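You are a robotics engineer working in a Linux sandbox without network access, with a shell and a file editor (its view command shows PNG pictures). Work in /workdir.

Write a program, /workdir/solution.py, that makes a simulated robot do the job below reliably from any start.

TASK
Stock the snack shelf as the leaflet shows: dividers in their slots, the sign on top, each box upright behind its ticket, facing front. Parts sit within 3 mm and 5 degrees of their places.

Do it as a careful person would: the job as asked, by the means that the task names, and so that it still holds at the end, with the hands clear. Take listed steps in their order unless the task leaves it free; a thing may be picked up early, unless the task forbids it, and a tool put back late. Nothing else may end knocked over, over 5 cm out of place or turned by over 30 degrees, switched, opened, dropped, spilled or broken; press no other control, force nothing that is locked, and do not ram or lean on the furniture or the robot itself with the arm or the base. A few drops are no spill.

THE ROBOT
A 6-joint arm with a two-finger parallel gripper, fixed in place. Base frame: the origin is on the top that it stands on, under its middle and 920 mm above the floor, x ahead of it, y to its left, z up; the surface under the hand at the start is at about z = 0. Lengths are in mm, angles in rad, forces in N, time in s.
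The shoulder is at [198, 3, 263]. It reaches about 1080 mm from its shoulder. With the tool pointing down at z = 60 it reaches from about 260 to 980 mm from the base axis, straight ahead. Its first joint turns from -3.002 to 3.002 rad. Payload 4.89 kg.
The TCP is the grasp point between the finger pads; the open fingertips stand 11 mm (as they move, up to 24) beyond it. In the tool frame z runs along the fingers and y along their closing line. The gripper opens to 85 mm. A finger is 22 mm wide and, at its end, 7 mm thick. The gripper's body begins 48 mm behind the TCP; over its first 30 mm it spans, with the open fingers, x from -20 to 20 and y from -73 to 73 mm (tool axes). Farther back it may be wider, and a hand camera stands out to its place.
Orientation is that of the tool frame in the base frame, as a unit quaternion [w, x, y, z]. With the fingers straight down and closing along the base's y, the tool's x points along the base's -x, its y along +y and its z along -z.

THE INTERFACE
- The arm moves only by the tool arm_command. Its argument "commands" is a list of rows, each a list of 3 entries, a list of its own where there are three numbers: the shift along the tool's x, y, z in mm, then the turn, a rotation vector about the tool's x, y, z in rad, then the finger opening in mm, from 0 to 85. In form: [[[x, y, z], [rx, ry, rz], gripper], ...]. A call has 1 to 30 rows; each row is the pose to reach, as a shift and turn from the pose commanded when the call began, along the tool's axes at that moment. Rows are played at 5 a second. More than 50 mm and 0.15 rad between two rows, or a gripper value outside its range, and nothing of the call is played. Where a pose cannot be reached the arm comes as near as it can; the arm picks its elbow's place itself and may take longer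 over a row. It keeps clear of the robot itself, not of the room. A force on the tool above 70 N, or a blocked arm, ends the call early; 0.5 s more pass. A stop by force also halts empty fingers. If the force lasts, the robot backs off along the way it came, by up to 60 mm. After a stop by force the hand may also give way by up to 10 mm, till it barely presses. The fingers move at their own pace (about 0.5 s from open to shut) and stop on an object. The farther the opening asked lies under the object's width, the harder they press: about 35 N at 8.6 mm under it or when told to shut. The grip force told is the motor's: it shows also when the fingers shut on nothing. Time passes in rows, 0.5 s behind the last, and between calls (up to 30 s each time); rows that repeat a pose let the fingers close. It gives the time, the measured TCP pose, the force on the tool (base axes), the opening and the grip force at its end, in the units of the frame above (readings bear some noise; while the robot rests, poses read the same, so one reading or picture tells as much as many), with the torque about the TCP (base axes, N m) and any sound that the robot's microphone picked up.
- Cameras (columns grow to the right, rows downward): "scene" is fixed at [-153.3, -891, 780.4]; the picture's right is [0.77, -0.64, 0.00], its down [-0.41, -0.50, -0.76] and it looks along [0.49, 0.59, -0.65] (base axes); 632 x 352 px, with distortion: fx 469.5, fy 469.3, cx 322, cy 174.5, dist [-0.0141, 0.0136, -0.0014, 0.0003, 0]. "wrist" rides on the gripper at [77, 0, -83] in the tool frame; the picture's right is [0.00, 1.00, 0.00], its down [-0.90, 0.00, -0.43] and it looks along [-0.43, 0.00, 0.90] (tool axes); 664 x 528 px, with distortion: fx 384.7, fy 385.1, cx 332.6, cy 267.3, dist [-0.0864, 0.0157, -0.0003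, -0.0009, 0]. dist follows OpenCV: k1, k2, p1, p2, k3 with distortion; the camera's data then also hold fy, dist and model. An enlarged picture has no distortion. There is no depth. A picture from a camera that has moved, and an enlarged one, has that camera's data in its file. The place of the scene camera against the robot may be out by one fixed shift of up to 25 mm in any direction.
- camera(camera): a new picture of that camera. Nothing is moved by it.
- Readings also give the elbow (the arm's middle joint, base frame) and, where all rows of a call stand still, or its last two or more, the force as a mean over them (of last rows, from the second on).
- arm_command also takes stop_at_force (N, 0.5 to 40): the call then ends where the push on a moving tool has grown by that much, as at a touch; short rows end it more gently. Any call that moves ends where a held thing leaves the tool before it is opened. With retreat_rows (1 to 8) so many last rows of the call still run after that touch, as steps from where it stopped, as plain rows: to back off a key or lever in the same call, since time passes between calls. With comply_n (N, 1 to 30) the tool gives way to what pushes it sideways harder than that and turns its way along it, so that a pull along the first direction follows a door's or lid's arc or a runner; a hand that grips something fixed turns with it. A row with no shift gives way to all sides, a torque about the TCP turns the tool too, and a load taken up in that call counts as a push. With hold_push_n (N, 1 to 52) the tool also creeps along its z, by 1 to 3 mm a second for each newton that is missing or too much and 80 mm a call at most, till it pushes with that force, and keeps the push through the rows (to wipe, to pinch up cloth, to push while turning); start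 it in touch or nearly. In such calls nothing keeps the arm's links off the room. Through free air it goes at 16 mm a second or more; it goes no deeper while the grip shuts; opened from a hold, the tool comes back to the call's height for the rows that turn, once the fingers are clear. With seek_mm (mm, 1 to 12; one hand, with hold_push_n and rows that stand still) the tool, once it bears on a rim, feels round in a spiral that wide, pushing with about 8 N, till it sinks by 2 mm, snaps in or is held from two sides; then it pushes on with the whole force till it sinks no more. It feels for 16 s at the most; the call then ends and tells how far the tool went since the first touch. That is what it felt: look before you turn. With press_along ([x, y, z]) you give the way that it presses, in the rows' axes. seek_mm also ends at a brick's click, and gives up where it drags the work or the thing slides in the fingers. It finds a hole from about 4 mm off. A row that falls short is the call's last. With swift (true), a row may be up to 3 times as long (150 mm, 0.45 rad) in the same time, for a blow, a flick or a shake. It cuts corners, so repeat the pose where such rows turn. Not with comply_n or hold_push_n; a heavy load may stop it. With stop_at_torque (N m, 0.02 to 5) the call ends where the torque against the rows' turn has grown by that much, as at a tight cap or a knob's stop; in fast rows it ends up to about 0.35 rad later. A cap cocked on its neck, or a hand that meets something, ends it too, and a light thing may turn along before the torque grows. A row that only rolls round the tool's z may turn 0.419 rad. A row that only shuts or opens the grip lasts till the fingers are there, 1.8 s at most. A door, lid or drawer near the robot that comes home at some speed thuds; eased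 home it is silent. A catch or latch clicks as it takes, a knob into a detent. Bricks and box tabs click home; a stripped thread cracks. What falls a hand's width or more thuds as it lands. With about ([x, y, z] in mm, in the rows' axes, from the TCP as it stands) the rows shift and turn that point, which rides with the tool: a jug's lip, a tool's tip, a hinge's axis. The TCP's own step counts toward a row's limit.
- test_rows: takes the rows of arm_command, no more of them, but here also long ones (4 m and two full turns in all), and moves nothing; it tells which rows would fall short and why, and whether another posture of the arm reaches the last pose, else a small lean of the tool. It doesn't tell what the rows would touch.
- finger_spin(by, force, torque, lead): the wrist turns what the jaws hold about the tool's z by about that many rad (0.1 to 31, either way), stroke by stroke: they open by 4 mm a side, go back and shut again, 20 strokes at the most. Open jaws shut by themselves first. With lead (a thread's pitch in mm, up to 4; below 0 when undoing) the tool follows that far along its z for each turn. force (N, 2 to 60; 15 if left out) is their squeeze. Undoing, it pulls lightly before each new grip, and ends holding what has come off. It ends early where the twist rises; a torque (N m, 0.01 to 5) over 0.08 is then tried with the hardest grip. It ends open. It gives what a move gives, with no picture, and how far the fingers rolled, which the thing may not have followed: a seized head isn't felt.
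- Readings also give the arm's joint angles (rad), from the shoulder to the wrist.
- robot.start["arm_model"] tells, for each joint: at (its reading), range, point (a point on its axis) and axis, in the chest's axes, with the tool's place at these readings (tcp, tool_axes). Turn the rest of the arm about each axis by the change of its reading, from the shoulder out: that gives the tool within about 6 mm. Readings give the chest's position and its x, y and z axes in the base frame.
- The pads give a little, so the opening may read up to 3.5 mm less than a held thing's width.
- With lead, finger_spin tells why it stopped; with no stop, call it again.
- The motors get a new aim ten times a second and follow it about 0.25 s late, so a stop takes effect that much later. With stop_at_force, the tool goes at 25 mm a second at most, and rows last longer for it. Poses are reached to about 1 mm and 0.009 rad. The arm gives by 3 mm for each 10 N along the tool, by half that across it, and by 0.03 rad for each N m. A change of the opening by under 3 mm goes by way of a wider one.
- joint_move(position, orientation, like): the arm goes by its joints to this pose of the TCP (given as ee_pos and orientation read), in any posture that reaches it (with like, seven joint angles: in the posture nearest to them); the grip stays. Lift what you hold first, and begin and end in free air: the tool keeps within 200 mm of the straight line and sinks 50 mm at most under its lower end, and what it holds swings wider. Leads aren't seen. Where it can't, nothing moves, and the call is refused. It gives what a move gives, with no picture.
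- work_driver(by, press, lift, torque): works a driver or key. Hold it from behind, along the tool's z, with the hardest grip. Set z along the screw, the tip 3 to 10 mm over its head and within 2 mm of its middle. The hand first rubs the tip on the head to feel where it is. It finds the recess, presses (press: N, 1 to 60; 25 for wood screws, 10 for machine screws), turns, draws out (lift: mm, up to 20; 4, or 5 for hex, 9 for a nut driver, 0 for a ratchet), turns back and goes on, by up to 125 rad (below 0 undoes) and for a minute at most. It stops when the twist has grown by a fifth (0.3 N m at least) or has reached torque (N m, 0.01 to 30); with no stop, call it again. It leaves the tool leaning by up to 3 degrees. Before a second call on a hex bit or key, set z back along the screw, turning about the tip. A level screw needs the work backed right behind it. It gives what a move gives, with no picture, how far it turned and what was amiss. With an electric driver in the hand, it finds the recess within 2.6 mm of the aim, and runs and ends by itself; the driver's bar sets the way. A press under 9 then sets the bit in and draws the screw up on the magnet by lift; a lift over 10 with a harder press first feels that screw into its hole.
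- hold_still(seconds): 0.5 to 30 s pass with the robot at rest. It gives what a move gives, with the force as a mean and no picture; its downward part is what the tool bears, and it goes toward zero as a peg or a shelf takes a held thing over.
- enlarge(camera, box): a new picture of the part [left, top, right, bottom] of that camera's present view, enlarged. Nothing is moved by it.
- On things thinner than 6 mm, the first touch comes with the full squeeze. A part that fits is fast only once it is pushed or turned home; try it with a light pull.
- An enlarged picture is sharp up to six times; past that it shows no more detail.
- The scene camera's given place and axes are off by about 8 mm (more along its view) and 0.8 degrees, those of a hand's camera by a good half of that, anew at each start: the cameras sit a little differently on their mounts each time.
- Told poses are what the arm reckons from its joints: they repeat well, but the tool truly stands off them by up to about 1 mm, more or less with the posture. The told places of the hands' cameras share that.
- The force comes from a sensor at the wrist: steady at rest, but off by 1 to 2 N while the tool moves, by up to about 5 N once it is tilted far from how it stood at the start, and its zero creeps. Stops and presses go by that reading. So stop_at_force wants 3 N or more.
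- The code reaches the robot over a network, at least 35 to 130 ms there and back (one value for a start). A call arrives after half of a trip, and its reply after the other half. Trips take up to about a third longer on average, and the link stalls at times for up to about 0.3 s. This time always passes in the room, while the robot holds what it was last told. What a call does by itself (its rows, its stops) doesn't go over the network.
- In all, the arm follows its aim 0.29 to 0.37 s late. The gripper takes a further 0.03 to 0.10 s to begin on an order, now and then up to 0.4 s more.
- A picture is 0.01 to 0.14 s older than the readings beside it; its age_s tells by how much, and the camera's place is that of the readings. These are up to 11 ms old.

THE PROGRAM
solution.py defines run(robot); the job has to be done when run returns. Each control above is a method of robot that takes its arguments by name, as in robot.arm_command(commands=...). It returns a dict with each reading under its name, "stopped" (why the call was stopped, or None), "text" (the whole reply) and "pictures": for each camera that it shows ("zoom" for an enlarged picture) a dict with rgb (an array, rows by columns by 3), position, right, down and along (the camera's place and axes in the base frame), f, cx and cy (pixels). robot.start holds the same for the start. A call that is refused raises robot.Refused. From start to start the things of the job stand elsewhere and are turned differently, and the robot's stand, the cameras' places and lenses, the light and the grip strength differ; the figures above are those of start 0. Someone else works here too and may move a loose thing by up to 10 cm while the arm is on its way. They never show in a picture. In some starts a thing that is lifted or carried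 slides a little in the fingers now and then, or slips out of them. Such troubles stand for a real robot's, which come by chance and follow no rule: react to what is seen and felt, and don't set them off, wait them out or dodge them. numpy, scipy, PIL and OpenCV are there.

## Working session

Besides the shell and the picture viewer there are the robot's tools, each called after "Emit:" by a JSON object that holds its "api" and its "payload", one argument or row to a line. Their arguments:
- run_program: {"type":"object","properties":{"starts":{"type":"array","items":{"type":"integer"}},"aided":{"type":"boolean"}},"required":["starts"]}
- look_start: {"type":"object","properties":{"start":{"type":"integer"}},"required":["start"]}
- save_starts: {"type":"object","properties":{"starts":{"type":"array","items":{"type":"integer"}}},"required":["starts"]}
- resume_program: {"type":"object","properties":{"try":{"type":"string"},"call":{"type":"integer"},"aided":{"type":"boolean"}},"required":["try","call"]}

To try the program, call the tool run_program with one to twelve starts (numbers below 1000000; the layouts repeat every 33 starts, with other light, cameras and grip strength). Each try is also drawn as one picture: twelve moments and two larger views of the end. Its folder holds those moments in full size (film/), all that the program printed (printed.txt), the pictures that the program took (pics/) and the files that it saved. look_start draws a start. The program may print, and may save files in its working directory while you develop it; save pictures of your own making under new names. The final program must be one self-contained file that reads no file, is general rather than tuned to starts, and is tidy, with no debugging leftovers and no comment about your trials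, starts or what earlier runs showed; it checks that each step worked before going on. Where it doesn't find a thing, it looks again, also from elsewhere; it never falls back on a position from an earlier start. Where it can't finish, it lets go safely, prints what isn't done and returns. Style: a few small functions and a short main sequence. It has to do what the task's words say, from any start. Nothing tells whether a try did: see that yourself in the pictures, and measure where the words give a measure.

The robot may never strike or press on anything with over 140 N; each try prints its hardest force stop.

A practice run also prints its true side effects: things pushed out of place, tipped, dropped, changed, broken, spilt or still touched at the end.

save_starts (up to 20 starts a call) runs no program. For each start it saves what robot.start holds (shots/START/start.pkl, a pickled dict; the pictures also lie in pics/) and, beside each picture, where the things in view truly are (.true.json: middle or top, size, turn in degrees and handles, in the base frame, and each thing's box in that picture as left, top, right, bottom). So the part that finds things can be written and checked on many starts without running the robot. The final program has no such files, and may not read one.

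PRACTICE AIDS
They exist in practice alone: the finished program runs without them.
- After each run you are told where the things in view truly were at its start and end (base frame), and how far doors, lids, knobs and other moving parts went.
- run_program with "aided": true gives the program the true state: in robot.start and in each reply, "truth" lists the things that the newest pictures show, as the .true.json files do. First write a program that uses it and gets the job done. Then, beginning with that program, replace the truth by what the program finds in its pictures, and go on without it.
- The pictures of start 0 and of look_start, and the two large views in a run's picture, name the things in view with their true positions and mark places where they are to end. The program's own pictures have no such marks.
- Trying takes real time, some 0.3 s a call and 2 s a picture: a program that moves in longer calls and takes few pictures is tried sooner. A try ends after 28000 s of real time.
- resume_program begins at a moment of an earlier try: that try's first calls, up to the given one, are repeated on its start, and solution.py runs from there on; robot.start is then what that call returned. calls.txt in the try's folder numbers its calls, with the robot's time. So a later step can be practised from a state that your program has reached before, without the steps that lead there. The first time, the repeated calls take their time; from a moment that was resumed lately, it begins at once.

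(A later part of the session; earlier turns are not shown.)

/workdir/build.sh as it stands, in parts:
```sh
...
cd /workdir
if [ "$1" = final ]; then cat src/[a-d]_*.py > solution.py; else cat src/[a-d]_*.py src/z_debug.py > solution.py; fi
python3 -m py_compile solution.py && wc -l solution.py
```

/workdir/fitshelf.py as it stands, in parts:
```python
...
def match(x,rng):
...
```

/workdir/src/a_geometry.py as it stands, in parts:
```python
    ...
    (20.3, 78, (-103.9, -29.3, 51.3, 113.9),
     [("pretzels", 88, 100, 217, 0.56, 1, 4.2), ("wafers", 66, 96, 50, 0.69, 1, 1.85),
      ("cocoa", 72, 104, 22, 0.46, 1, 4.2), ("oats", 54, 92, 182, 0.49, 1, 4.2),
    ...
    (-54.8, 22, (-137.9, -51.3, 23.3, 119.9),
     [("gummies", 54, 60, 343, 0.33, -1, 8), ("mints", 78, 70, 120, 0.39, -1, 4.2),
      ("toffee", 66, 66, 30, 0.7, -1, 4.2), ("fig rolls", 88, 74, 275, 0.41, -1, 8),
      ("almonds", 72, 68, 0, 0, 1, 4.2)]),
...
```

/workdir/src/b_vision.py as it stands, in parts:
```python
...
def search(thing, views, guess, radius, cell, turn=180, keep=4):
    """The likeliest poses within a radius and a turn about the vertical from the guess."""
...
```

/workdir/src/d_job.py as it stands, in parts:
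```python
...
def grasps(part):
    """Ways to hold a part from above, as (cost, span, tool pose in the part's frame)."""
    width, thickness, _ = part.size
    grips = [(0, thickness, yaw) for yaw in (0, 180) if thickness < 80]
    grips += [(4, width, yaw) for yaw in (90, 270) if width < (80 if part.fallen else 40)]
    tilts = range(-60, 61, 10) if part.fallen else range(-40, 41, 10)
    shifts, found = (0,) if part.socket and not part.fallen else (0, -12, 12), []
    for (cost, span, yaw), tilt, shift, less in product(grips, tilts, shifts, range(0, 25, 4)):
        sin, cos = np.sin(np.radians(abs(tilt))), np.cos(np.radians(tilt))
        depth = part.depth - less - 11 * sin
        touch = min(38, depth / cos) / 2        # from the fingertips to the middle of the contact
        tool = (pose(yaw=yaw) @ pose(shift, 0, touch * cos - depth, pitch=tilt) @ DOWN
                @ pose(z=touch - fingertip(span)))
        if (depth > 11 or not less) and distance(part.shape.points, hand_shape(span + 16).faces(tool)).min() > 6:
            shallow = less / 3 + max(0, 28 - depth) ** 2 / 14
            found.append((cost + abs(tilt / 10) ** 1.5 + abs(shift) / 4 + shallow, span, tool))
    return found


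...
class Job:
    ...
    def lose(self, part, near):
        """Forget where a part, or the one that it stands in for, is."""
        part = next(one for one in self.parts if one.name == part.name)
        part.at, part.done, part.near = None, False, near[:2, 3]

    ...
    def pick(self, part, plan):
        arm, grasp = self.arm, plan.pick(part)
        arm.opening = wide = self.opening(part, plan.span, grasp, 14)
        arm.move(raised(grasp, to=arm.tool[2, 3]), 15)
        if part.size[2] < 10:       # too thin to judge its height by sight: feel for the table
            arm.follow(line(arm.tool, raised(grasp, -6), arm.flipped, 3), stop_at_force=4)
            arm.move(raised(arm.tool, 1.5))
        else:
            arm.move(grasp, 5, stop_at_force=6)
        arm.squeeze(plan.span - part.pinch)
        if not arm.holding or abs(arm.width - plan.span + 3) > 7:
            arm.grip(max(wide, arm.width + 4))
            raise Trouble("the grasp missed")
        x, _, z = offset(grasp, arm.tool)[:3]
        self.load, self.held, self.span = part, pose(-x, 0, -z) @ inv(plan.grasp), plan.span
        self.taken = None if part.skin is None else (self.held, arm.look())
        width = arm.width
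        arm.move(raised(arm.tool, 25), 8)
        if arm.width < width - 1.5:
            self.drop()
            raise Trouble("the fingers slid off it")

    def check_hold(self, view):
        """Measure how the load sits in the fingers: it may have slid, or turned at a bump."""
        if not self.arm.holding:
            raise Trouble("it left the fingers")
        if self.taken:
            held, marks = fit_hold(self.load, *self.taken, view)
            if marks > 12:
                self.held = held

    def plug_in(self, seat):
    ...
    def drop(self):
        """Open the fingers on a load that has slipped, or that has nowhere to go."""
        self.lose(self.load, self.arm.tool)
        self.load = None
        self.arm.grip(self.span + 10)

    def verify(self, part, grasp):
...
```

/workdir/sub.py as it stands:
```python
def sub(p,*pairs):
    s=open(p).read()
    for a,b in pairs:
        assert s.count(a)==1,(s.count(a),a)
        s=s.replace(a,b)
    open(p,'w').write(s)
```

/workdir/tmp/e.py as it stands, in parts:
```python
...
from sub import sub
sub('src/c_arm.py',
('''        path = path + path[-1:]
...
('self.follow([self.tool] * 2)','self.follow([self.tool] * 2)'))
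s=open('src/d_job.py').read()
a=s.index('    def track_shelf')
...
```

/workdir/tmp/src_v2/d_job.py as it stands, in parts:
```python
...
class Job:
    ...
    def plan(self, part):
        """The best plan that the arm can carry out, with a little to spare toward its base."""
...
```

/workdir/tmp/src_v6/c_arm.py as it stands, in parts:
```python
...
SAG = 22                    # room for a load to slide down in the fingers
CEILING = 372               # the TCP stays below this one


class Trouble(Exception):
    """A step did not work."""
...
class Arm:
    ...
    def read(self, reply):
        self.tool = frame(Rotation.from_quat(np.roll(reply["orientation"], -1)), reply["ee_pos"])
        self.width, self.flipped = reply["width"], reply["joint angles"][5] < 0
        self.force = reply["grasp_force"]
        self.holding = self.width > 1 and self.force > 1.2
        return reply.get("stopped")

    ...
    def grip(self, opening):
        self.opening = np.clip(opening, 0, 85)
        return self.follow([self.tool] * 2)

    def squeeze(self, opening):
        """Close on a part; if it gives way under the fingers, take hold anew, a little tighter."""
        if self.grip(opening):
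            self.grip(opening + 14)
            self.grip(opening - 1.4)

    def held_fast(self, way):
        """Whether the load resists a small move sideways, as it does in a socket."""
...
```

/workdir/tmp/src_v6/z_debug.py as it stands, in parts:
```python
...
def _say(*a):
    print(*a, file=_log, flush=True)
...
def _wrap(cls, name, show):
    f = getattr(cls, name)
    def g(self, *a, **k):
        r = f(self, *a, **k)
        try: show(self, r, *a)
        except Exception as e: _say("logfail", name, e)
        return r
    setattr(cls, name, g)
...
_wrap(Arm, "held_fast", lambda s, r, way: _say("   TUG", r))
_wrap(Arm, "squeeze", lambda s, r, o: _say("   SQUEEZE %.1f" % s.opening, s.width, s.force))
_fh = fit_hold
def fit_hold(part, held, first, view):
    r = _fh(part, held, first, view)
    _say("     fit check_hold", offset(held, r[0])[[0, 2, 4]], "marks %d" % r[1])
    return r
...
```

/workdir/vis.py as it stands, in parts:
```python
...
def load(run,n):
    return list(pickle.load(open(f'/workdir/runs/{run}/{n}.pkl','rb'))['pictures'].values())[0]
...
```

```bash
cd /workdir && cp -r src tmp/src_v7 && python3 - <<'E'
from sub import sub
sub('src/a_geometry.py',
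 ('("wafers", 66, 96, 50, 0.69, 1, 1.85)','("wafers", 66, 96, 50, 0.69, 1, 1.2)'),
 ('("gummies", 54, 60, 343, 0.33, -1, 8)','("gummies", 54, 60, 343, 0.33, -1, 2.4)'),
 ('("fig rolls", 88, 74, 275, 0.41, -1, 8)','("fig rolls", 88, 74, 275, 0.41, -1, 2.4)'))
sub('src/c_arm.py',
 ('''        self.force = reply["grasp_force"]
        self.holding = self.width > 1 and self.force > 1.2
''','''        self.holding = self.width > 1 and reply["grasp_force"] > 0.3
'''),
 ('''    def squeeze(self, opening):
        """Close on a part; if it gives way under the fingers, take hold anew, a little tighter."""
        if self.grip(opening):
            self.grip(opening + 14)
            self.grip(opening - 1.4)

''',''))
sub('src/d_job.py',
 ('''    shifts, found = (0,) if part.socket and not part.fallen else (0, -12, 12), []
''','''    centred = part.pinch < 3 or (part.socket and not part.fallen)
    shifts, found = (0,) if centred else (0, -12, 12), []
'''),
 ('''        arm.squeeze(plan.span - part.pinch)
        if not arm.holding or abs(arm.width - plan.span + 3) > 7:
            arm.grip(max(wide, arm.width + 4))
''','''        if arm.grip(plan.span - part.pinch) or not arm.holding or abs(arm.width - plan.span + 3) > 7:
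            arm.grip(max(wide, arm.width + 4))
            part.pinch *= FIRMER
'''),
 ('''            raise Trouble("the fingers slid off it")
''','''            raise Trouble("the fingers slid off it")
'''),
 ('''        if not self.arm.holding:
            raise Trouble("it left the fingers")
        if self.taken:
            held, marks = fit_hold(self.load, *self.taken, view)
            if marks > 12:
                self.held = held
''','''        held, marks = fit_hold(self.load, *self.taken, view) if self.taken else (self.held, 0)
        if marks > 12:
            self.held = held
        elif not self.arm.holding:
            raise Trouble("it left the fingers")
'''),
 ('''        self.lose(self.load, self.arm.tool)
        self.load = None
''','''        self.lose(self.load, self.arm.tool)
        self.load.pinch *= FIRMER
        self.load = None
'''))
sub('src/c_arm.py',('CEILING = 372               # the TCP stays below this one\n','CEILING = 372               # the TCP stays below this one\nFIRMER = 1.25               # how much firmer a part is pinched after a grasp has failed\n'))
sub('src/z_debug.py',('_wrap(Arm, "squeeze", lambda s, r, o: _say("   SQUEEZE %.1f" % s.opening, s.width, s.force))\n','_wrap(Arm, "grip", lambda s, r, o: 15 < o < 30 and _say("   SQUEEZE %.1f" % s.opening, s.width, s.robot.last["grasp_force"], r))\n'))
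E
./build.sh; cat sub.py
```

```text
1350 solution.py
def sub(p,*pairs):
    s=open(p).read()
    for a,b in pairs:
        assert s.count(a)==1,(s.count(a),a)
        s=s.replace(a,b)
    open(p,'w').write(s)
```

```bash
cd /workdir && ls runs/047_start20 | grep -v "^v[0-9]" ; grep -il "broken" runs/*/*.txt | head; for v in 1 2 3 4 5 6; do grep -h -n "pinch\|SQUEEZE\|def squeeze" tmp/src_v$v/*.py | head -4; done
```

```text
calls.txt
film
film.png
log.txt
pics
printed.txt
solution.py
121:# label, how far the fingers may pinch the box without crushing it).
147:    pinch: float = 9                              # how far the fingers close in on it
187:def make_box(name, width, height, hue, saturation, side, pinch, x, y, floor):
200:                 place=pose(x, y, floor + height), pinch=pinch, depth=40)
147:    def squeeze(self, span, force):
149:        pinch = force / 5
151:            self.grip(max(span - pinch, 0))
152:            if self.force > 0.8 * force or pinch >= 9:
93:        self.stiffness = self.force / 11        # N for each mm that the fingers are told to pinch
150:    def squeeze(self, part, span):
81:_wrap(Arm, "squeeze", lambda s, r, p, span: _say("   SQUEEZE %.1f" % (span - s.opening), s.width, s.force))
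121:# label, and how far the fingers pinch it: firmly enough, yet without crushing the contents).
148:    pinch: float = 7                              # how far under its size the fingers shut
189:def make_box(name, width, height, hue, saturation, side, pinch, x, y, floor):
205:                 place=pose(x, y, floor + height), pinch=pinch, depth=40)
```

```bash
cd /workdir && python3 - <<'E'
from sub import sub
sub('src/d_job.py',
 ('''        self.load.pinch *= FIRMER
''',''),
 ('''            part.pinch *= FIRMER
''','''            if part.pinch < LIGHT_PINCH:
                part.pinch *= 1.3
'''),
 ('part.pinch < 3 or','part.pinch < LIGHT_PINCH or'))
sub('src/c_arm.py',('FIRMER = 1.25               # how much firmer a part is pinched after a grasp has failed\n',
 'LIGHT_PINCH = 4             # a lighter pinch than this holds little more than a box\'s weight\n'))
E
./build.sh
```

```text
1350 solution.py
```

Emit:
{"api": "run_program", "payload": {
  "starts": [20,48,58,101,102,103],
  "aided": true
}}

```text
start 20: the program ran to its end; ended at 768 s after 448 calls; force stops 0; side effects: none; picture: runs/061_start20/film.png
truly, at the start (base frame, mm): stepped snack shelf middle [350.0, -32.0, 56.0], turned -88.0 degrees; gummy box middle [310.0, 428.0, 34.0], turned -98.0 degrees; shelf divider middle [297.0, 355.0, 30.0], turned -100.0 degrees; mint box middle [359.0, 292.0, 39.0], turned -99.0 degrees; shelf divider middle [292.0, 325.0, 30.0], turned -100.0 degrees; toffee box middle [416.0, 292.0, 37.0], turned -98.0 degrees; shelf divider middle [287.0, -407.0, 30.0], turned -94.0 degrees; fig roll box middle [362.0, -361.0, 41.0], turned -97.0 degrees; shelf divider middle [289.0, -377.0, 30.0], turned -94.0 degrees; almond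 box middle [354.0, -475.0, 38.0], turned -93.0 degrees; pretzel box middle [450.0, 392.0, 54.0], turned -101.0 degrees; shelf divider middle [287.0, 296.0, 30.0], turned -100.0 degrees; wafer box middle [372.0, 417.0, 52.0], turned -60.0 degrees; shelf divider middle [282.0, 266.0, 30.0], turned -100.0 degrees; cocoa box middle [426.0, -480.0, 56.0], turned -92.0 degrees; shelf divider middle [291.0, -347.0, 30.0], turned -94.0 degrees
truly, at the end (base frame, mm): stepped snack shelf middle [350.0, -32.0, 56.0], turned -88.0 degrees; fig roll box middle [298.0, -105.0, 59.0], turned -88.0 degrees; almond box middle [301.0, -194.0, 56.0], turned -88.0 degrees; shelf divider middle [373.0, -82.0, 90.0], turned -88.0 degrees; oat box middle [374.0, -112.0, 124.0], turned -88.0 degrees; shelf divider middle [375.0, -144.0, 90.0], turned -88.0 degrees; cheese bite box middle [375.0, -188.0, 128.0], turned -88.0 degrees; header sign middle [418.0, -30.0, 159.0], turned -88.0 degrees; can of tuna middle [167.0, -195.0, 19.0], turned -90.0 degrees; sponge middle [170.0, -345.0, 16.0]; stock tray middle [353.0, -418.0, 8.0], turned -94.0 degrees; snack bar middle [150.0, 0.0, 11.0], turned -85.0 degrees; snack shelf leaflet middle [585.0, -397.0, 133.0], turned -90.0 degrees; shortbread box middle [183.0, -525.0, 38.0], turned -87.0 degrees
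Not done: []

start 48: the program ran to its end; ended at 808 s after 453 calls; force stops 0; side effects: none; picture: runs/061_start48/film.png
truly, at the start (base frame, mm): stepped snack shelf middle [350.0, -30.0, 56.0], turned -92.0 degrees; gummy box middle [316.0, 382.0, 34.0], turned 77.0 degrees; shelf divider middle [313.0, 322.0, 30.0], turned -87.0 degrees; mint box middle [387.0, 275.0, 39.0], turned -86.0 degrees; shelf divider middle [314.0, 292.0, 30.0], turned -87.0 degrees; toffee box middle [459.0, 279.0, 37.0], turned -85.0 degrees; shelf divider middle [271.0, -406.0, 30.0], turned -91.0 degrees; fig roll box middle [344.0, -356.0, 41.0], turned -94.0 degrees; shelf divider middle [271.0, -376.0, 30.0], turned -91.0 degrees; almond box middle [342.0, -470.0, 38.0], turned -90.0 degrees; pretzel box middle [453.0, 393.0, 54.0], turned -88.0 degrees; shelf divider middle [316.0, 262.0, 30.0], turned -87.0 degrees; wafer box middle [381.0, 389.0, 52.0], turned -90.0 degrees; shelf divider middle [317.0, 232.0, 30.0], turned -87.0 degrees; cocoa box middle [414.0, -471.0, 56.0], turned -89.0 degrees; shelf divider middle [272.0, -346.0, 30.0], turned -91.0 degrees
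truly, at the end (base frame, mm): stepped snack shelf middle [350.0, -30.0, 56.0], turned -92.0 degrees; gummy box middle [301.0, 141.0, 52.0], turned -92.0 degrees; mint box middle [299.0, 66.0, 57.0], turned -92.0 degrees; toffee box middle [296.0, -15.0, 55.0], turned -92.0 degrees; fig roll box middle [293.0, -100.0, 59.0], turned -92.0 degrees; almond box middle [290.0, -188.0, 56.0], turned -92.0 degrees; pretzel box middle [377.0, 122.0, 128.0], turned -92.0 degrees; wafer box middle [374.0, 35.0, 126.0], turned -92.0 degrees; cocoa box middle [370.0, -42.0, 130.0], turned -92.0 degrees; shelf divider middle [368.0, -82.0, 90.0], turned -92.0 degrees; oat box middle [369.0, -113.0, 124.0], turned -92.0 degrees; shelf divider middle [367.0, -145.0, 90.0], turned -92.0 degrees; cheese bite box middle [365.0, -188.0, 128.0], turned -92.0 degrees; header sign middle [421.0, -33.0, 159.0], turned -92.0 degrees; can of tuna middle [167.0, -195.0, 19.0], turned -90.0 degrees; sponge middle [170.0, -345.0, 16.0]
Not done: []

start 58: the program ran to its end; ended at 1477 s after 943 calls; force stops 0; side effects: none; picture: runs/061_start58/film.png
truly, at the start (base frame, mm): stepped snack shelf middle [322.0, -167.0, 56.0], turned -89.0 degrees; gummy box middle [299.0, 257.0, 34.0], turned -148.0 degrees; shelf divider middle [302.0, 206.0, 30.0], turned -96.0 degrees; mint box middle [368.0, 147.0, 39.0], turned -95.0 degrees; shelf divider middle [299.0, 176.0, 30.0], turned -96.0 degrees; toffee box middle [440.0, 140.0, 37.0], turned -94.0 degrees; shelf divider middle [282.0, -542.0, 30.0], turned -92.0 degrees; fig roll box middle [356.0, -494.0, 41.0], turned -95.0 degrees; shelf divider middle [283.0, -512.0, 30.0], turned -92.0 degrees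; almond box middle [351.0, -608.0, 38.0], turned -91.0 degrees; pretzel box middle [466.0, 234.0, 54.0], turned -104.0 degrees; shelf divider middle [296.0, 146.0, 30.0], turned -96.0 degrees; wafer box middle [380.0, 261.0, 52.0], turned -99.0 degrees; shelf divider middle [292.0, 116.0, 30.0], turned -96.0 degrees; cocoa box middle [423.0, -611.0, 56.0], turned -90.0 degrees; shelf divider middle [284.0, -482.0, 30.0], turned -92.0 degrees
truly, at the end (base frame, mm): stepped snack shelf middle [322.0, -167.0, 56.0], turned -89.0 degrees; gummy box middle [521.0, -86.0, 30.0], turned -180.0 degrees; mint box middle [266.0, -73.0, 57.0], turned -89.0 degrees; toffee box middle [265.0, -153.0, 55.0], turned -89.0 degrees; fig roll box middle [267.0, -239.0, 59.0], turned -89.0 degrees; shelf divider middle [343.0, -281.0, 90.0], turned -89.0 degrees; almond box middle [267.0, -328.0, 56.0], turned -89.0 degrees; pretzel box middle [339.0, -15.0, 128.0], turned -89.0 degrees; wafer box middle [341.0, -101.0, 126.0], turned -90.0 degrees; shelf divider middle [341.0, -138.0, 90.0], turned -89.0 degrees; cocoa box middle [341.0, -178.0, 130.0], turned -89.0 degrees; shelf divider middle [342.0, -219.0, 90.0], turned -90.0 degrees; oat box middle [343.0, -250.0, 124.0], turned -90.0 degrees; shelf divider middle [341.0, -64.0, 90.0], turned -89.0 degrees; cheese bite box middle [343.0, -325.0, 128.0], turned -89.0 degrees; header sign middle [393.0, -167.0, 159.0], turned -89.0 degrees
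gummies: it does not stand up
gummies: it does not stand up
gummies: it does not stand up
gummies: it does not stand up
Not done: ['gummies']

start 101: the program ran to its end; ended at 724 s after 458 calls; force stops 0; side effects: none; picture: runs/061_start101/film.png
truly, at the start (base frame, mm): stepped snack shelf middle [358.0, 43.0, 56.0], turned -90.0 degrees; gummy box middle [291.0, 507.0, 34.0], turned 78.0 degrees; shelf divider middle [293.0, 414.0, 30.0], turned -89.0 degrees; mint box middle [368.0, 347.0, 39.0], turned -134.0 degrees; shelf divider middle [293.0, 384.0, 30.0], turned -89.0 degrees; toffee box middle [437.0, 365.0, 37.0], turned -87.0 degrees; shelf divider middle [288.0, -332.0, 30.0], turned -87.0 degrees; fig roll box middle [357.0, -277.0, 41.0], turned -90.0 degrees; shelf divider middle [286.0, -302.0, 30.0], turned -87.0 degrees; almond box middle [381.0, -392.0, 38.0], turned -74.0 degrees; pretzel box middle [436.0, 479.0, 54.0], turned -90.0 degrees; shelf divider middle [293.0, 354.0, 30.0], turned -89.0 degrees; wafer box middle [372.0, 491.0, 52.0], turned -38.0 degrees; shelf divider middle [294.0, 324.0, 30.0], turned -89.0 degrees; cocoa box middle [435.0, -387.0, 56.0], turned -85.0 degrees; shelf divider middle [285.0, -272.0, 30.0], turned -87.0 degrees
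truly, at the end (base frame, mm): stepped snack shelf middle [358.0, 43.0, 56.0], turned -91.0 degrees; gummy box middle [303.0, 213.0, 52.0], turned -91.0 degrees; shelf divider middle [303.0, -76.0, 34.0], turned -90.0 degrees; mint box middle [305.0, 139.0, 57.0], turned -91.0 degrees; shelf divider middle [379.0, 73.0, 90.0], turned -91.0 degrees; toffee box middle [302.0, 59.0, 55.0], turned -90.0 degrees; shelf divider middle [379.0, -8.0, 90.0], turned -91.0 degrees; fig roll box middle [302.0, -27.0, 59.0], turned -90.0 degrees; almond box middle [301.0, -115.0, 56.0], turned -90.0 degrees; pretzel box middle [379.0, 196.0, 128.0], turned -90.0 degrees; wafer box middle [380.0, 109.0, 126.0], turned -91.0 degrees; cocoa box middle [379.0, 32.0, 130.0], turned -91.0 degrees; oat box middle [379.0, -39.0, 124.0], turned -90.0 degrees; cheese bite box middle [377.0, -114.0, 128.0], turned -91.0 degrees; header sign middle [429.0, 42.0, 159.0], turned -91.0 degrees; can of tuna middle [167.0, -145.0, 19.0], turned -90.0 degrees
pretzels: stopped in row 12: the force on the tool changed by as much as was asked; the commanded pose now lies on the row's line, as far along as the tool got
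pretzels: stopped in row 13: the force on the tool changed by as much as was asked; the commanded pose now lies on the row's line, as far along as the tool got
Not done: []

start 102: the program ran to its end; ended at 759 s after 448 calls; force stops 0; side effects: none; picture: runs/061_start102/film.png
truly, at the start (base frame, mm): stepped snack shelf middle [344.0, -57.0, 56.0], turned -90.0 degrees; gummy box middle [261.0, 359.0, 34.0], turned -125.0 degrees; shelf divider middle [247.0, 292.0, 30.0], turned -92.0 degrees; mint box middle [308.0, 250.0, 39.0], turned -88.0 degrees; shelf divider middle [246.0, 262.0, 30.0], turned -92.0 degrees; shelf divider middle [277.0, -425.0, 30.0], turned -94.0 degrees; fig roll box middle [353.0, -379.0, 41.0], turned -97.0 degrees; shelf divider middle [279.0, -395.0, 30.0], turned -94.0 degrees; almond box middle [345.0, -492.0, 38.0], turned -93.0 degrees; pretzel box middle [393.0, 350.0, 54.0], turned -93.0 degrees; shelf divider middle [245.0, 232.0, 30.0], turned -92.0 degrees; wafer box middle [321.0, 353.0, 52.0], turned -95.0 degrees; shelf divider middle [244.0, 202.0, 30.0], turned -92.0 degrees; cocoa box middle [417.0, -497.0, 56.0], turned -92.0 degrees; shelf divider middle [281.0, -365.0, 30.0], turned -94.0 degrees; oat box middle [272.0, -499.0, 50.0], turned -92.0 degrees
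truly, at the end (base frame, mm): stepped snack shelf middle [344.0, -57.0, 56.0], turned -90.0 degrees; gummy box middle [287.0, 112.0, 52.0], turned -90.0 degrees; mint box middle [289.0, 39.0, 57.0], turned -90.0 degrees; toffee box middle [288.0, -41.0, 55.0], turned -90.0 degrees; shelf divider middle [365.0, -108.0, 90.0], turned -90.0 degrees; fig roll box middle [290.0, -128.0, 59.0], turned -90.0 degrees; almond box middle [290.0, -216.0, 56.0], turned -90.0 degrees; wafer box middle [364.0, 10.0, 126.0], turned -89.0 degrees; shelf divider middle [291.0, -177.0, 34.0], turned 90.0 degrees; cocoa box middle [364.0, -68.0, 130.0], turned -90.0 degrees; oat box middle [365.0, -138.0, 124.0], turned -90.0 degrees; shelf divider middle [365.0, -170.0, 90.0], turned -90.0 degrees; cheese bite box middle [366.0, -216.0, 128.0], turned -89.0 degrees; header sign middle [412.0, -57.0, 159.0], turned -90.0 degrees; can of tuna middle [167.0, -245.0, 19.0], turned -90.0 degrees; sponge middle [170.0, -395.0, 16.0]
Not done: []

start 103: the program ran to its end; ended at 715 s after 450 calls; force stops 0; side effects: none; picture: runs/061_start103/film.png
truly, at the start (base frame, mm): stepped snack shelf middle [342.0, 27.0, 56.0], turned -93.0 degrees; gummy box middle [234.0, 445.0, 34.0], turned -78.0 degrees; shelf divider middle [247.0, 372.0, 30.0], turned -80.0 degrees; mint box middle [326.0, 334.0, 39.0], turned -79.0 degrees; shelf divider middle [252.0, 342.0, 30.0], turned -80.0 degrees; toffee box middle [397.0, 346.0, 37.0], turned -78.0 degrees; shelf divider middle [290.0, -345.0, 30.0], turned -89.0 degrees; fig roll box middle [361.0, -293.0, 41.0], turned -92.0 degrees; shelf divider middle [290.0, -315.0, 30.0], turned -89.0 degrees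; almond box middle [364.0, -407.0, 38.0], turned -88.0 degrees; pretzel box middle [378.0, 458.0, 54.0], turned -81.0 degrees; shelf divider middle [257.0, 313.0, 30.0], turned -80.0 degrees; wafer box middle [307.0, 446.0, 52.0], turned -83.0 degrees; shelf divider middle [262.0, 283.0, 30.0], turned -80.0 degrees; cocoa box middle [436.0, -405.0, 56.0], turned -87.0 degrees; shelf divider middle [289.0, -285.0, 30.0], turned -89.0 degrees
truly, at the end (base frame, mm): stepped snack shelf middle [342.0, 27.0, 56.0], turned -93.0 degrees; mint box middle [291.0, 124.0, 57.0], turned -93.0 degrees; toffee box middle [287.0, 44.0, 55.0], turned -93.0 degrees; fig roll box middle [283.0, -42.0, 59.0], turned -93.0 degrees; almond box middle [279.0, -130.0, 56.0], turned -93.0 degrees; shelf divider middle [356.0, -88.0, 90.0], turned -93.0 degrees; oat box middle [359.0, -57.0, 124.0], turned -94.0 degrees; shelf divider middle [360.0, -26.0, 90.0], turned -93.0 degrees; cheese bite box middle [354.0, -131.0, 128.0], turned -93.0 degrees; header sign middle [413.0, 24.0, 159.0], turned -93.0 degrees; can of tuna middle [167.0, -145.0, 19.0], turned -90.0 degrees; sponge middle [170.0, -295.0, 16.0]; snack bar middle [150.0, 50.0, 11.0], turned -85.0 degrees; stock tray middle [358.0, -351.0, 8.0], turned -88.0 degrees; shortbread box middle [183.0, -475.0, 38.0], turned -87.0 degrees; snack shelf leaflet middle [585.0, -370.0, 133.0], turned -90.0 degrees
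Not done: []
```

```bash
cd /workdir; python3 rep.py 061 | cut -c1-900; grep -H "SQUEEZE 2[78]" runs/061*/log.txt | sed 's/runs.061_//; s/.log.txt: *SQUEEZE//' | cut -c1-60 | tr '\n' ';'
```

```text
061_start101 | sign v46 SEEK[2.3, 3.3, -26.0] miss(-3,3,0 p0) | pretze v50 !!stopped in row 12: the force on the tool changed b | pretze v51 !!stopped in row 13: the force on the tool changed b | wafers v52 sight[-2. -3. -2.] | mints T2 flip | ['END real 1133 cpu 101'] 
   unseen ['back divider 1', 'sign', 'oats', 'cheese bites'] off: []
   boxes mean [-0.77 -0.32  0.  ] sd [0.6  1.03 0.  ]
061_start102 | sign flip ver[ 0.2 -3.   0. ] | cheese v70 sight[-1. -1. -5.] | ['END real 1138 cpu 101'] 
   unseen ['back divider 4', 'sign', 'cheese bites'] off: [('toffee', [-2.4, -1.1, 0.0], 0, 0)]
   boxes mean [-1.01 -0.13  0.  ] sd [0.74 0.62 0.  ]
061_start103 | sign flip SEEK[1.5, -0.1, -25.6] tugT miss(0,1,17 p0) ver[-1.   2.8  0.1] | gummie flip hold(1,-7,0 m80) hold(1,-7,1 m65) | ['END real 1084 cpu 96'] 
   unseen ['back divider 3', 'sign', 'oats', 'cheese bites'] off: [('gummies', [-0.0, -2.6, -0.0], 0, 0)]
   boxes mean [ 0.42 -0.75 -0.  ] sd [0.63 0.91 0.  ]
061_start20 | sign flip SEEK[2.1, -0.4, -25.2] miss(0,2,-1 p-0) ver[ 4.3 -1.7 -0.1] | cheese v70 sight[-0. -0. -4.] | toffee v85 sight[-0.  2.  4.] | ['END real 1146 cpu 99'] 
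   unseen ['back divider 4', 'sign', 'oats', 'cheese bites'] off: []
   boxes mean [-0.39 -0.76  0.  ] sd [1.03 0.52 0.  ]
061_start48 | fd4 flip SEEK[-1.8, -0.8, 0.1] miss(-2,-1,-0 p-0) | sign v46 ver[0.8 2.8 0. ] | gummie flip sight[-2. -2. -5.] | ['END real 1131 cpu 100'] 
   unseen ['back divider 4', 'sign', 'oats', 'cheese bites'] off: []
   boxes mean [0.31 0.42 0.  ] sd [0.55 0.56 0.  ]
061_start58 | fd2 v34 SEEK[-0.4, 1.6, -13.9] | sign v46 ver[0.2 3.3 0.1] | pretze v50 sight[-1. -4.  1.] | wafers v55 sight[-1. -3. -3.] | gummie flip T8 park sight[ 3. -2. -1.] T12 park LEFT T12 park LEFT T12 park !!it does not stand up | gummie T12 park T12 park T12 park T12 park !!it does not stand up | mints T47 sight[-0. -4. -2.] | gummie flip T6 park T12 park T12 park T12 park !!it does not stand up | gummie T12 park T12 park T12 park T12 park !!it does not stand up | ['END real 2235 cpu 376'] 
   unseen ['back divider 1', 'sign', 'oats', 'cheese bites'] off: [('gummies', [89.6, 254.4, -22.0], -90, 0)]
   boxes mean [ 0.18 -1.29  0.  ] sd [0.36 0.61 0.  ]
start101 28.8 29.6 1.4 None;start101 27.6 26.7 2.9 None;start101 27.6 26.7 2.1 None;start102 28.8 29.5 1.6 None;start102 27.6 26.5 2.6 None;start102 27.6 27.2 1.3 None;start103 28.8 29.6 2.6 None;start103 27.6 26.9 2.1 None;start103 27.6 27.3 1.9 None;start20 28.8 29.6 3.3 None;start20 27.6 26.8 2.7 None;start20 27.6 26.8 2.0 None;start48 27.0 34.5 38.6 None;start48 28.8 29.7 2.9 None;start48 27.6 27.3 1.8 None;start48 27.6 27.3 1.8 None;start58 28.8 29.7 0.5 None;start58 27.6 27.6 1.6 None;start58 27.6 28.1 1.4 None;start58 27.6 27.6 1.5 None;start58 27.6 27.6 1.6 None;start58 27.6 28.1 1.2 None;start58 27.6 27.1 1.7 None;start58 27.6 28.1 0.8 None;start58 27.6 27.6 1.8 None;start58 27.6 27.1 2.1 None;start58 27.6 27.1 1.7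 None;start58 27.6 28.1 1.0 None;start58 27.6 27.1 1.3 None;start58 27.6 28.1 1.3 None;start58 27.6 27.1 1.2 None;start58 27.6 28.1 1.3 None;start58 27.6 27.6 1.3 None;start58 27.6 28.1 0.9 None;
```

```bash
cd /workdir && awk '/^== gummies/{n++} n==1' runs/061_start58/log.txt | grep -v "^        err" | sed -e 's/stopped in row \([0-9]*\): the force on the tool changed.*/TOUCH \1/' -e 's/arm_c //' -e 's/  */ /g' | grep -v "test:" | cut -c1-190 | head -120
```

```text
== gummies (298.5 255.4 64.2 | -147.6) real 878 cpu 80
 #347 n=25 t=599 [478.2, -35.4, 340.2] F [-0.8, -0.9, 0.2] w 60.0 0.1 
 #348 n=9 t=602 [368.6, 258.2, 340.1] F [-0.5, -1.1, 0.3] w 60.0 0.0 
 #349 joint n=0 t=607 [368.2, 257.9, 340.0] F [-0.6, -0.6, 0.6] w 60.0 0.0 
 plan flip True cost 2.1 span 30 lean 0 tilt 0 tip [ 0. 0. -40.] final False at (298.5 255.4 64.2 | -147.6)
 #360 n=19 t=616 [298.7, 255.2, 145.7] F [-0.2, 0.0, 0.1] w 60.0 0.0 
 #361 view 75
 fit sightings [ 2.8 -2.3 -0.8] 0.85 [ 2.7 -2.3 -0.8] 0.85
 fit top [ 0.1 0. -0.2] support 0.89
 #362 n=2 t=618 [295.0, 255.5, 146.0] F [0.3, -0.5, 0.3] w 43.9 0.1 
 #363 n=21 t=623 [295.2, 255.4, 47.4] F [0.2, -0.1, 0.4] w 43.9 0.0 
 #364 n=3 t=624 [295.1, 255.4, 47.5] F [0.3, -0.2, 0.6] w 27.6 1.6 
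 SQUEEZE 27.6 27.6 1.6 None
 #365 view 76
 held truth - belief [ 0.9 0.7 -0.4] -149.0 0
 #366 n=5 t=626 [295.3, 255.8, 73.2] F [0.2, -0.1, -1.1] w 27.6 1.5 
 #368 n=19 t=631 [521.0, -85.8, 74.0] F [0.1, 0.0, -0.1] w 27.6 1.4 
 #369 view 77
 held truth - belief [ 1. -0.2 -0.9] -180.0 0
 TRUTH gummy box [296.0, 256.0, 34.0] -149.0 -> [522.0, -86.0, 60.0] -180.0 0
 fit check_hold [ 0. -0. 0.] marks 124
 #370 n=6 t=634 [520.9, -85.8, 92.9] F [0.2, -0.1, -0.5] w 27.6 1.7 
 #371 n=15 t=637 [520.7, -86.8, 43.4] F [0.3, -0.6, 1.3] w 27.6 1.2 
 #372 view 78
 held truth - belief [ 1.4 -0.2 -0.2] -180.0 0
 TRUTH gummy box [522.0, -86.0, 60.0] -180.0 -> [522.0, -87.0, 30.0] -180.0 0
 fit check_hold [0.4 0.2 0.5] marks 135
 lower miss [ 0.1 0.4 0.5 -0. 0.2 0.1] True
 #373 n=3 t=639 [520.7, -86.7, 42.4] F [-0.1, -0.2, 0.4] w 40.5 0.0 
 #374 n=6 t=641 [520.6, -86.9, 97.5] F [0.3, -0.3, 0.0] w 40.5 0.1 
 plan flip True cost 2.0 span 30 lean 0 tilt 0 tip [ 0. 0. -40.] final False at (520.4 -86.4 60.0 | 180.0)
 #389 n=3 t=663 [520.5, -86.8, 146.0] F [0.4, 0.3, -0.1] w 60.5 0.0 
 #390 view 79
 fit sightings [-0.3 0.8 -0.3] 0.88 [-0.3 0.8 -0.3] 0.88
 fit top [ 0.2 -0. 0.3] support 0.91
 #391 n=2 t=665 [520.4, -86.7, 145.8] F [0.2, 0.0, 0.0] w 44.4 0.0 
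 #392 n=22 t=670 [521.0, -87.0, 43.1] F [0.5, -0.3, 0.0] w 44.4 0.0 
 #393 n=3 t=671 [521.0, -87.1, 43.4] F [0.4, -0.2, 1.4] w 28.1 1.4 
 SQUEEZE 27.6 28.1 1.4 None
 #394 view 80
 held truth - belief [ 1.5 -0. -0.2] -180.0 0
 #395 n=5 t=673 [520.5, -87.0, 69.1] F [0.3, -0.2, -0.6] w 28.1 0.8 
 #397 n=8 t=676 [521.0, -86.3, 74.9] F [0.3, 0.0, 0.4] w 28.1 1.3 
 #398 view 81
 held truth - belief [ 1.5 -0.6 -0.7] -180.0 1
 TRUTH gummy box [522.0, -87.0, 30.0] -180.0 -> [522.0, -87.0, 61.0] -180.0 1
 fit check_hold [ 0. -0. 0.] marks 173
 #399 n=6 t=678 [521.1, -86.3, 93.4] F [-0.1, 0.0, -1.0] w 28.1 0.7 
 #400 n=15 t=682 [521.2, -86.4, 42.7] F [0.3, 0.4, 0.2] w 28.1 1.1 stopped in row 15: the held thing left the tool; the commanded pose is now the measured one 
 #401 view 82
 held truth - belief [ 1.2 -0.6 0.6] -180.0 0
 TRUTH gummy box [522.0, -87.0, 61.0] -180.0 -> [522.0, -87.0, 30.0] -180.0 0
 fit check_hold [-0.4 0.9 -0.4] marks 157
 lower miss [-0.6 0.1 0.4 -0.1 -0.1 0.1] True
 #402 n=3 t=684 [521.2, -86.4, 42.7] F [0.2, 0.0, 0.5] w 40.0 0.1 
 #403 n=6 t=686 [520.7, -86.4, 98.1] F [0.1, -0.3, 0.0] w 40.0 0.1 
 plan flip True cost 2.0 span 30 lean 0 tilt 0 tip [ 0. 0. -40.] final False at (520.4 -86.4 60.0 | 180.0)
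 #418 n=3 t=708 [520.9, -86.2, 146.0] F [0.4, -0.3, -0.3] w 60.0 0.0 
 #419 view 83
 fit sightings [-1. 0.3 -0.3] 0.89 [-1. 0.3 -0.3] 0.89
 fit top [0.2 0.1 0. ] support 0.91
 #420 n=2 t=710 [521.5, -87.1, 145.6] F [0.1, -0.5, 0.1] w 43.9 0.1 
 #421 n=22 t=715 [521.6, -86.7, 44.1] F [0.0, -0.8, 0.3] w 43.9 0.0 
 #422 n=3 t=716 [521.6, -86.7, 44.2] F [0.2, -0.5, 0.9] w 27.6 1.5 
 SQUEEZE 27.6 27.6 1.5 None
 #423 view 84
 held truth - belief [ 0.7 -0.3 -0.2] 180.0 0
 #424 n=5 t=718 [521.0, -86.7, 68.9] F [0.1, -0.3, -0.6] w 27.1 1.9 
 #426 n=8 t=721 [520.7, -86.6, 75.7] F [0.3, -0.6, 0.0] w 27.1 1.2 
 #427 view 85
 held truth - belief [ 0.6 -0.4 0.3] -180.0 0
 TRUTH gummy box [522.0, -87.0, 30.0] 180.0 -> [521.0, -87.0, 62.0] -180.0 0
 fit check_hold [-0. -0. 0.] marks 164
 #428 n=6 t=723 [520.4, -86.5, 94.1] F [0.2, -0.5, -0.6] w 27.1 1.7 
 #429 n=15 t=727 [521.2, -86.5, 43.9] F [0.3, 0.0, -0.1] w 28.8 3.3 stopped in row 15: the held thing left the tool; the commanded pose is now the measured one 
 #430 view 86
 held truth - belief [1.1 0.4 0.1] -180.0 0
 TRUTH gummy box [521.0, -87.0, 62.0] -180.0 -> [522.0, -86.0, 30.0] -180.0 0
 fit check_hold [-0.1 0.3 -0.1] marks 149
 lower miss [-0.5 0.3 0.1 -0.5 -0.1 0.2] True
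 #431 n=3 t=729 [521.2, -86.5, 44.0] F [0.0, -0.1, 0.0] w 40.0 0.0 
 #432 n=6 t=731 [520.6, -86.3, 98.9] F [-0.1, -0.3, -0.1] w 40.0 0.0 
 plan flip True cost 2.0 span 30 lean 0 tilt 0 tip [ 0. 0. -40.] final False at (520.4 -86.4 60.0 | 180.0)
 #447 n=3 t=753 [520.9, -86.3, 146.3] F [0.1, -0.2, 0.0] w 60.0 0.0 
 #448 view 87
 fit sightings [-0.8 0.2 0. ] 0.89 [-0.8 0.2 0. ] 0.89
 fit top [ 0.3 0. -0.1] support 0.92
 #449 n=2 t=755 [520.9, -86.3, 146.1] F [0.0, -0.6, 0.1] w 43.9 0.0 
 #450 n=22 t=760 [521.7, -87.5, 43.6] F [0.4, -0.2, 0.7] w 43.9 0.1 
 #451 n=3 t=762 [521.7, -87.5, 43.7] F [0.3, -0.8, 0.9] w 27.6 1.6 
 SQUEEZE 27.6 27.6 1.6 None
 #452 view 88
 held truth - belief [ 1. -0.4 -0.2] -180.0 0
 #453 n=5 t=764 [521.5, -87.7, 68.7] F [0.4, -0.2, -0.8] w 27.6 1.4 
 #455 n=8 t=766 [520.8, -86.4, 75.3] F [0.3, -0.4, 0.0] w 27.6 1.6 
 #456 view 89
 held truth - belief [ 0.9 -0.6 0.2] 180.0 0
 TRUTH gummy box [522.0, -88.0, 30.0] -180.0 -> [521.0, -87.0, 62.0] 180.0 0
 fit check_hold [ 0. -0. -0.] marks 162
 #457 n=6 t=768 [521.3, -85.8, 93.6] F [0.1, -0.8, -0.6] w 27.6 0.9 
 #458 n=15 t=772 [521.7, -87.2, 43.4] F [-0.2, -0.8, 1.6] w 27.6 1.9 
 #459 view 90
 held truth - belief [1. 0.2 0.1] 180.0 0
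 TRUTH gummy box [521.0, -87.0, 62.0] 180.0 -> [522.0, -87.0, 30.0] 180.0 0
 fit check_hold [0.2 0.2 0.2] marks 176
 lower miss [-0.3 0.8 0.1 -0.1 0.2 -0.5] True
 #460 n=3 t=774 [521.6, -87.4, 42.4] F [0.0, -0.8, 0.3] w 40.5 0.0 
 #461 n=6 t=776 [521.0, -86.9, 97.1] F [-0.2, -0.6, -0.2] w 40.5 0.1 
!! TROUBLE gummies it does not stand up
 #462 n=7 t=778 [520.9, -86.4, 157.2] F [-0.1, -0.5, -0.4] w 40.5 0.0 
```

```bash
cd /workdir && awk '/^== pretzels/{n++} n>=1 && n<=3' runs/061_start101/log.txt | grep -v "^        err" | sed -e 's/stopped in row \([0-9]*\): the force on the tool changed.*/TOUCH \1/' -e 's/arm_c //' -e 's/  */ /g' | grep -v "test:" | cut -c1-190 | head -40
cat > t50.py <<'E'
import re,glob,sys,numpy as np
rows=[]
for f in sorted(glob.glob('runs/04[3-7]*/log.txt')+glob.glob('runs/06[1-9]*/log.txt')+glob.glob('runs/07*/log.txt')):
    name=None
    for l in open(f):
        if l.startswith('== '): name=re.match(r'== (.*?) (\(|None)',l).group(1);lean=None;miss=None
        m=re.search(r'lean (\d+) tilt (\d+)',l)
        if m: lean=int(m.group(1));tilt=int(m.group(2))
        nums=lambda:np.array(re.findall(r'-?\d+\.?\d*',l[l.index('['):l.index(']')]),float)
        if 'lower miss' in l: miss=nums()
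        if 'fit verify' in l and 'support' in l and name and miss is not None:
            rows.append((f[5:-8],name,lean,*nums(),*miss[:3]))
import collections
for key in (1,2):
    g=collections.defaultdict(list)
    for r in rows: g[r[key]].append(r[3:])
    for k,v in sorted(g.items()):
        v=np.array(v);print(k,len(v),v.mean(0).round(1),v.std(0).round(1),'max',np.hypot(v[:,0],v[:,1]).max().round(1))
print([r[:6] for r in rows if np.hypot(r[3],r[4])>2.1])
E
python3 t50.py | sed 's/np.float64//g'
```

```text
== pretzels (435.9 479.0 104.5 | -91.6) real 567 cpu 63
 plan flip False cost 5.9 span 30 lean 0 tilt 0 tip [ 0. 0. -36.] final True at (435.9 479.0 104.5 | -91.6)
 #235 n=15 t=360 [438.3, 478.2, 165.7] F [-0.1, 0.1, -0.2] w 60.0 0.1 
 #236 view 50
 fit sightings [ 0.1 -2.2 1.8] 1.03 [ 0.1 -2.3 1.8] 1.02
 fit top [ 1.2 0.3 -0.6] support 0.94
 #237 n=2 t=362 [434.6, 477.5, 165.6] F [0.4, 0.0, 0.1] w 35.1 0.1 
 #238 n=16 t=365 [433.8, 477.5, 117.1] F [-0.2, 0.5, 0.7] w 35.1 0.0 TOUCH 12
!! TROUBLE pretzels TOUCH 12
 #239 n=7 t=367 [433.8, 477.6, 177.5] F [0.9, -0.5, 0.4] w 35.1 0.0 
== pretzels (434.0 477.7 104.6 | -90.4) real 581 cpu 65
 plan flip False cost 8.8 span 30 lean 0 tilt 0 tip [ 0. 0. -32.] final True at (434.0 477.7 104.6 | -90.4)
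 #242 n=2 t=370 [434.0, 477.7, 170.8] F [0.1, -0.7, 1.1] w 60.0 0.1 
 #243 view 51
 fit sightings [-1.2 -0.4 0.9] 1.00 [-1.2 -0.4 0.9] 0.99
 fit top [ 1. 0.4 -0.8] support 0.95
 #244 n=2 t=372 [433.8, 477.7, 170.9] F [0.4, -0.7, 0.6] w 35.1 0.1 
 #245 n=16 t=376 [434.2, 479.0, 116.8] F [-0.4, -0.1, 0.3] w 35.1 0.0 TOUCH 13
!! TROUBLE pretzels TOUCH 13
 #246 n=7 t=378 [433.7, 478.8, 177.3] F [0.2, -0.7, -0.2] w 35.1 0.1 
== wafers (371.9 491.3 100.1 | -37.8) real 597 cpu 68
 plan flip False cost 9.4 span 30 lean 9 tilt 0 tip [ -0. 0. -28.] final True at (371.9 491.3 100.1 | -37.8)
 #249 n=25 t=385 [390.2, 488.4, 172.4] F [0.6, -0.9, 0.5] w 60.0 0.1 
 #250 n=11 t=387 [372.3, 491.3, 170.2] F [-0.1, -1.1, 0.9] w 60.0 0.0 
 #251 view 52
 fit sightings [-2. -2.8 -2.3] 0.90 [-2. -2.8 -2.3] 0.89
 fit top [-0.1 0.6 1.7] support 0.92
 #252 n=2 t=389 [368.3, 490.7, 170.0] F [0.0, -0.1, 0.3] w 44.1 0.1 
 #253 n=16 t=393 [369.3, 490.6, 95.5] F [0.4, -1.1, 0.5] w 44.1 0.0 
 #254 n=3 t=394 [369.3, 490.6, 95.6] F [0.5, 0.0, 0.7] w 29.6 1.4 
 SQUEEZE 28.8 29.6 1.4 None
 #255 view 53
 held truth - belief [ 0. 0.2 -0.1] -38.0 0
 #256 n=5 t=396 [369.7, 490.6, 120.4] F [-0.2, -0.4, -1.2] w 29.6 1.2 
 #258 n=18 t=401 [361.4, 109.5, 243.7] F [0.3, 0.2, -0.5] w 29.6 1.8 
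 #259 view 54
 held truth - belief [-0.4 -0.8 0.2] -90.0 9
 TRUTH wafer box [369.0, 491.0, 52.0] -38.0 -> [368.0, 109.0, 201.0] -90.0 9
 fit check_hold [-0. -0. -0.] marks 163
 fit track_shelf [-0.1 0.1 0.1 0. 0. 0. ] support 0.77 (357.6 43.1 -0.1 | -90.7)
almonds 14 [-0.  -0.1 -0.2 -0.1  0.   0.4] [0.5 0.6 0.3 0.6 0.3 0.7] max 1.9
cheese bites 14 [-0.1 -0.2  0.2  0.2 -0.   0.2] [0.9 0.5 0.2 0.2 0.2 0.7] max 1.7
cocoa 14 [ 0.4  0.4 -0.1  0.4  0.  -0.2] [0.7 0.4 0.2 0.6 0.3 0.6] max 1.4
fig rolls 13 [-0.1  0.1  0.2  0.   0.2 -0.3] [0.6 0.5 0.5 0.3 0.3 0.4] max 1.7
gummies 10 [-0.2 -0.5  0.2  0.1 -0.  -0.4] [0.9 0.6 0.3 0.6 0.3 0.4] max 2.0
mints 14 [-0.4  0.2  0.1 -0.   0.  -0.1] [0.8 0.6 0.5 0.4 0.3 0.5] max 1.8
oats 14 [-0.5  0.8  0.  -0.2  0.2 -0.2] [0.6 0.7 0.4 0.3 0.3 0.6] max 2.5
pretzels 14 [-0.1  0.5 -0.1 -0.1  0.3  0.1] [0.5 0.7 0.2 0.4 0.4 0.4] max 1.6
toffee 14 [-0.4 -0.   0.3  0.1  0.1 -0. ] [0.8 0.7 0.2 0.5 0.5 0.4] max 1.7
wafers 12 [-0.1  0.4 -0.2  0.1  0.2 -0.2] [0.4 0.4 0.2 0.4 0.3 0.5] max 1.3
0 28 [-0.1  0.2  0.   0.1  0.1  0.2] [0.7 0.7 0.3 0.4 0.4 0.6] max 1.7
5 2 [-1.5  0.   0.2 -0.6  0.  -0. ] [0.3 0.  0.2 0.  0.  0.2] max 1.8
7 63 [-0.2 -0.   0.1  0.   0.1 -0.1] [0.7 0.7 0.4 0.5 0.3 0.6] max 2.0
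9 40 [-0.1  0.6 -0.1  0.1  0.1 -0.2] [0.7 0.5 0.3 0.5 0.3 0.6] max 2.5
[('047_start32', 'oats', 9, (-1.5), (1.7), (-0.1)), ('047_start56', 'oats', 9, (-1.6), (1.9), (0.7))]
```

```bash
cd /workdir && python3 - <<'E'
import re,glob
for f in sorted(glob.glob('runs/*/log.txt')):
    L=open(f).read().split('\n')
    if any(l.startswith('TEST') for l in L[:2]) : tag='T'
    else: tag=''
    name=None;prev=''
    for i,l in enumerate(L):
        if l.startswith('== '): name=l[3:].split('(')[0]
        if name and 'left the tool' in l and '#' in l and ' n=3 ' not in l:
            m=re.search(r'n=(\d+) t=(\d+) (\[.*?\]).* w (\S+) (\S+) stopped in row (\d+)',l)
            if m: print(f[5:-8],tag,name,m.groups(), 'thud' in l)
E
ls runs | wc -l
```

```text
011_start4  front divider 2  ('10', '259', '[295.1, 84.7, 176.0]', '0.0', '22.9', '9') False
018_start12  sign  ('14', '357', '[472.6, 326.6, 257.5]', '0.0', '19.3', '7') False
018_start25  front divider 4  ('10', '346', '[270.7, -292.4, 90.3]', '0.0', '32.3', '10') False
020_start0  almonds  ('25', '786', '[457.5, -148.2, 192.1]', '24.8', '0.2', '25') True
022_start15  mints  ('8', '963', '[553.2, 43.9, 116.3]', '28.3', '0.1', '3') False
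022_start16  almonds  ('24', '852', '[531.0, 70.9, 224.5]', '24.8', '0.0', '20') True
023_start15  back divider 4  ('4', '301', '[366.4, -141.4, 176.7]', '0.0', '20.4', '3') False
023_start15  back divider 4 None real 591 cpu 49 ('5', '475', '[298.9, -704.5, 61.6]', '24.7', '0.0', '4') False
023_start15  back divider 4 None real 863 cpu 70 ('5', '530', '[299.8, -704.8, 59.9]', '24.7', '0.0', '4') False
023_start15  back divider 4 None real 943 cpu 74 ('5', '584', '[299.3, -704.3, 60.4]', '24.7', '0.0', '4') False
023_start23  front divider 2  ('8', '264', '[323.2, 36.2, 142.1]', '0.0', '20.4', '8') True
024_start11 T fig rolls  ('9', '366', '[352.6, -289.0, 87.1]', '24.5', '0.1', '1') False
024_start24 T front divider 2 None real 529 cpu 55 ('18', '364', '[250.5, 10.4, 96.2]', '22.7', '0.1', '4') False
031_start35  wafers  ('19', '554', '[350.9, 437.0, 252.9]', '28.5', '0.0', '8') False
061_start58  gummies  ('15', '682', '[521.2, -86.4, 42.7]', '28.1', '1.1', '15') False
061_start58  gummies  ('15', '727', '[521.2, -86.5, 43.9]', '28.8', '3.3', '15') False
130
```

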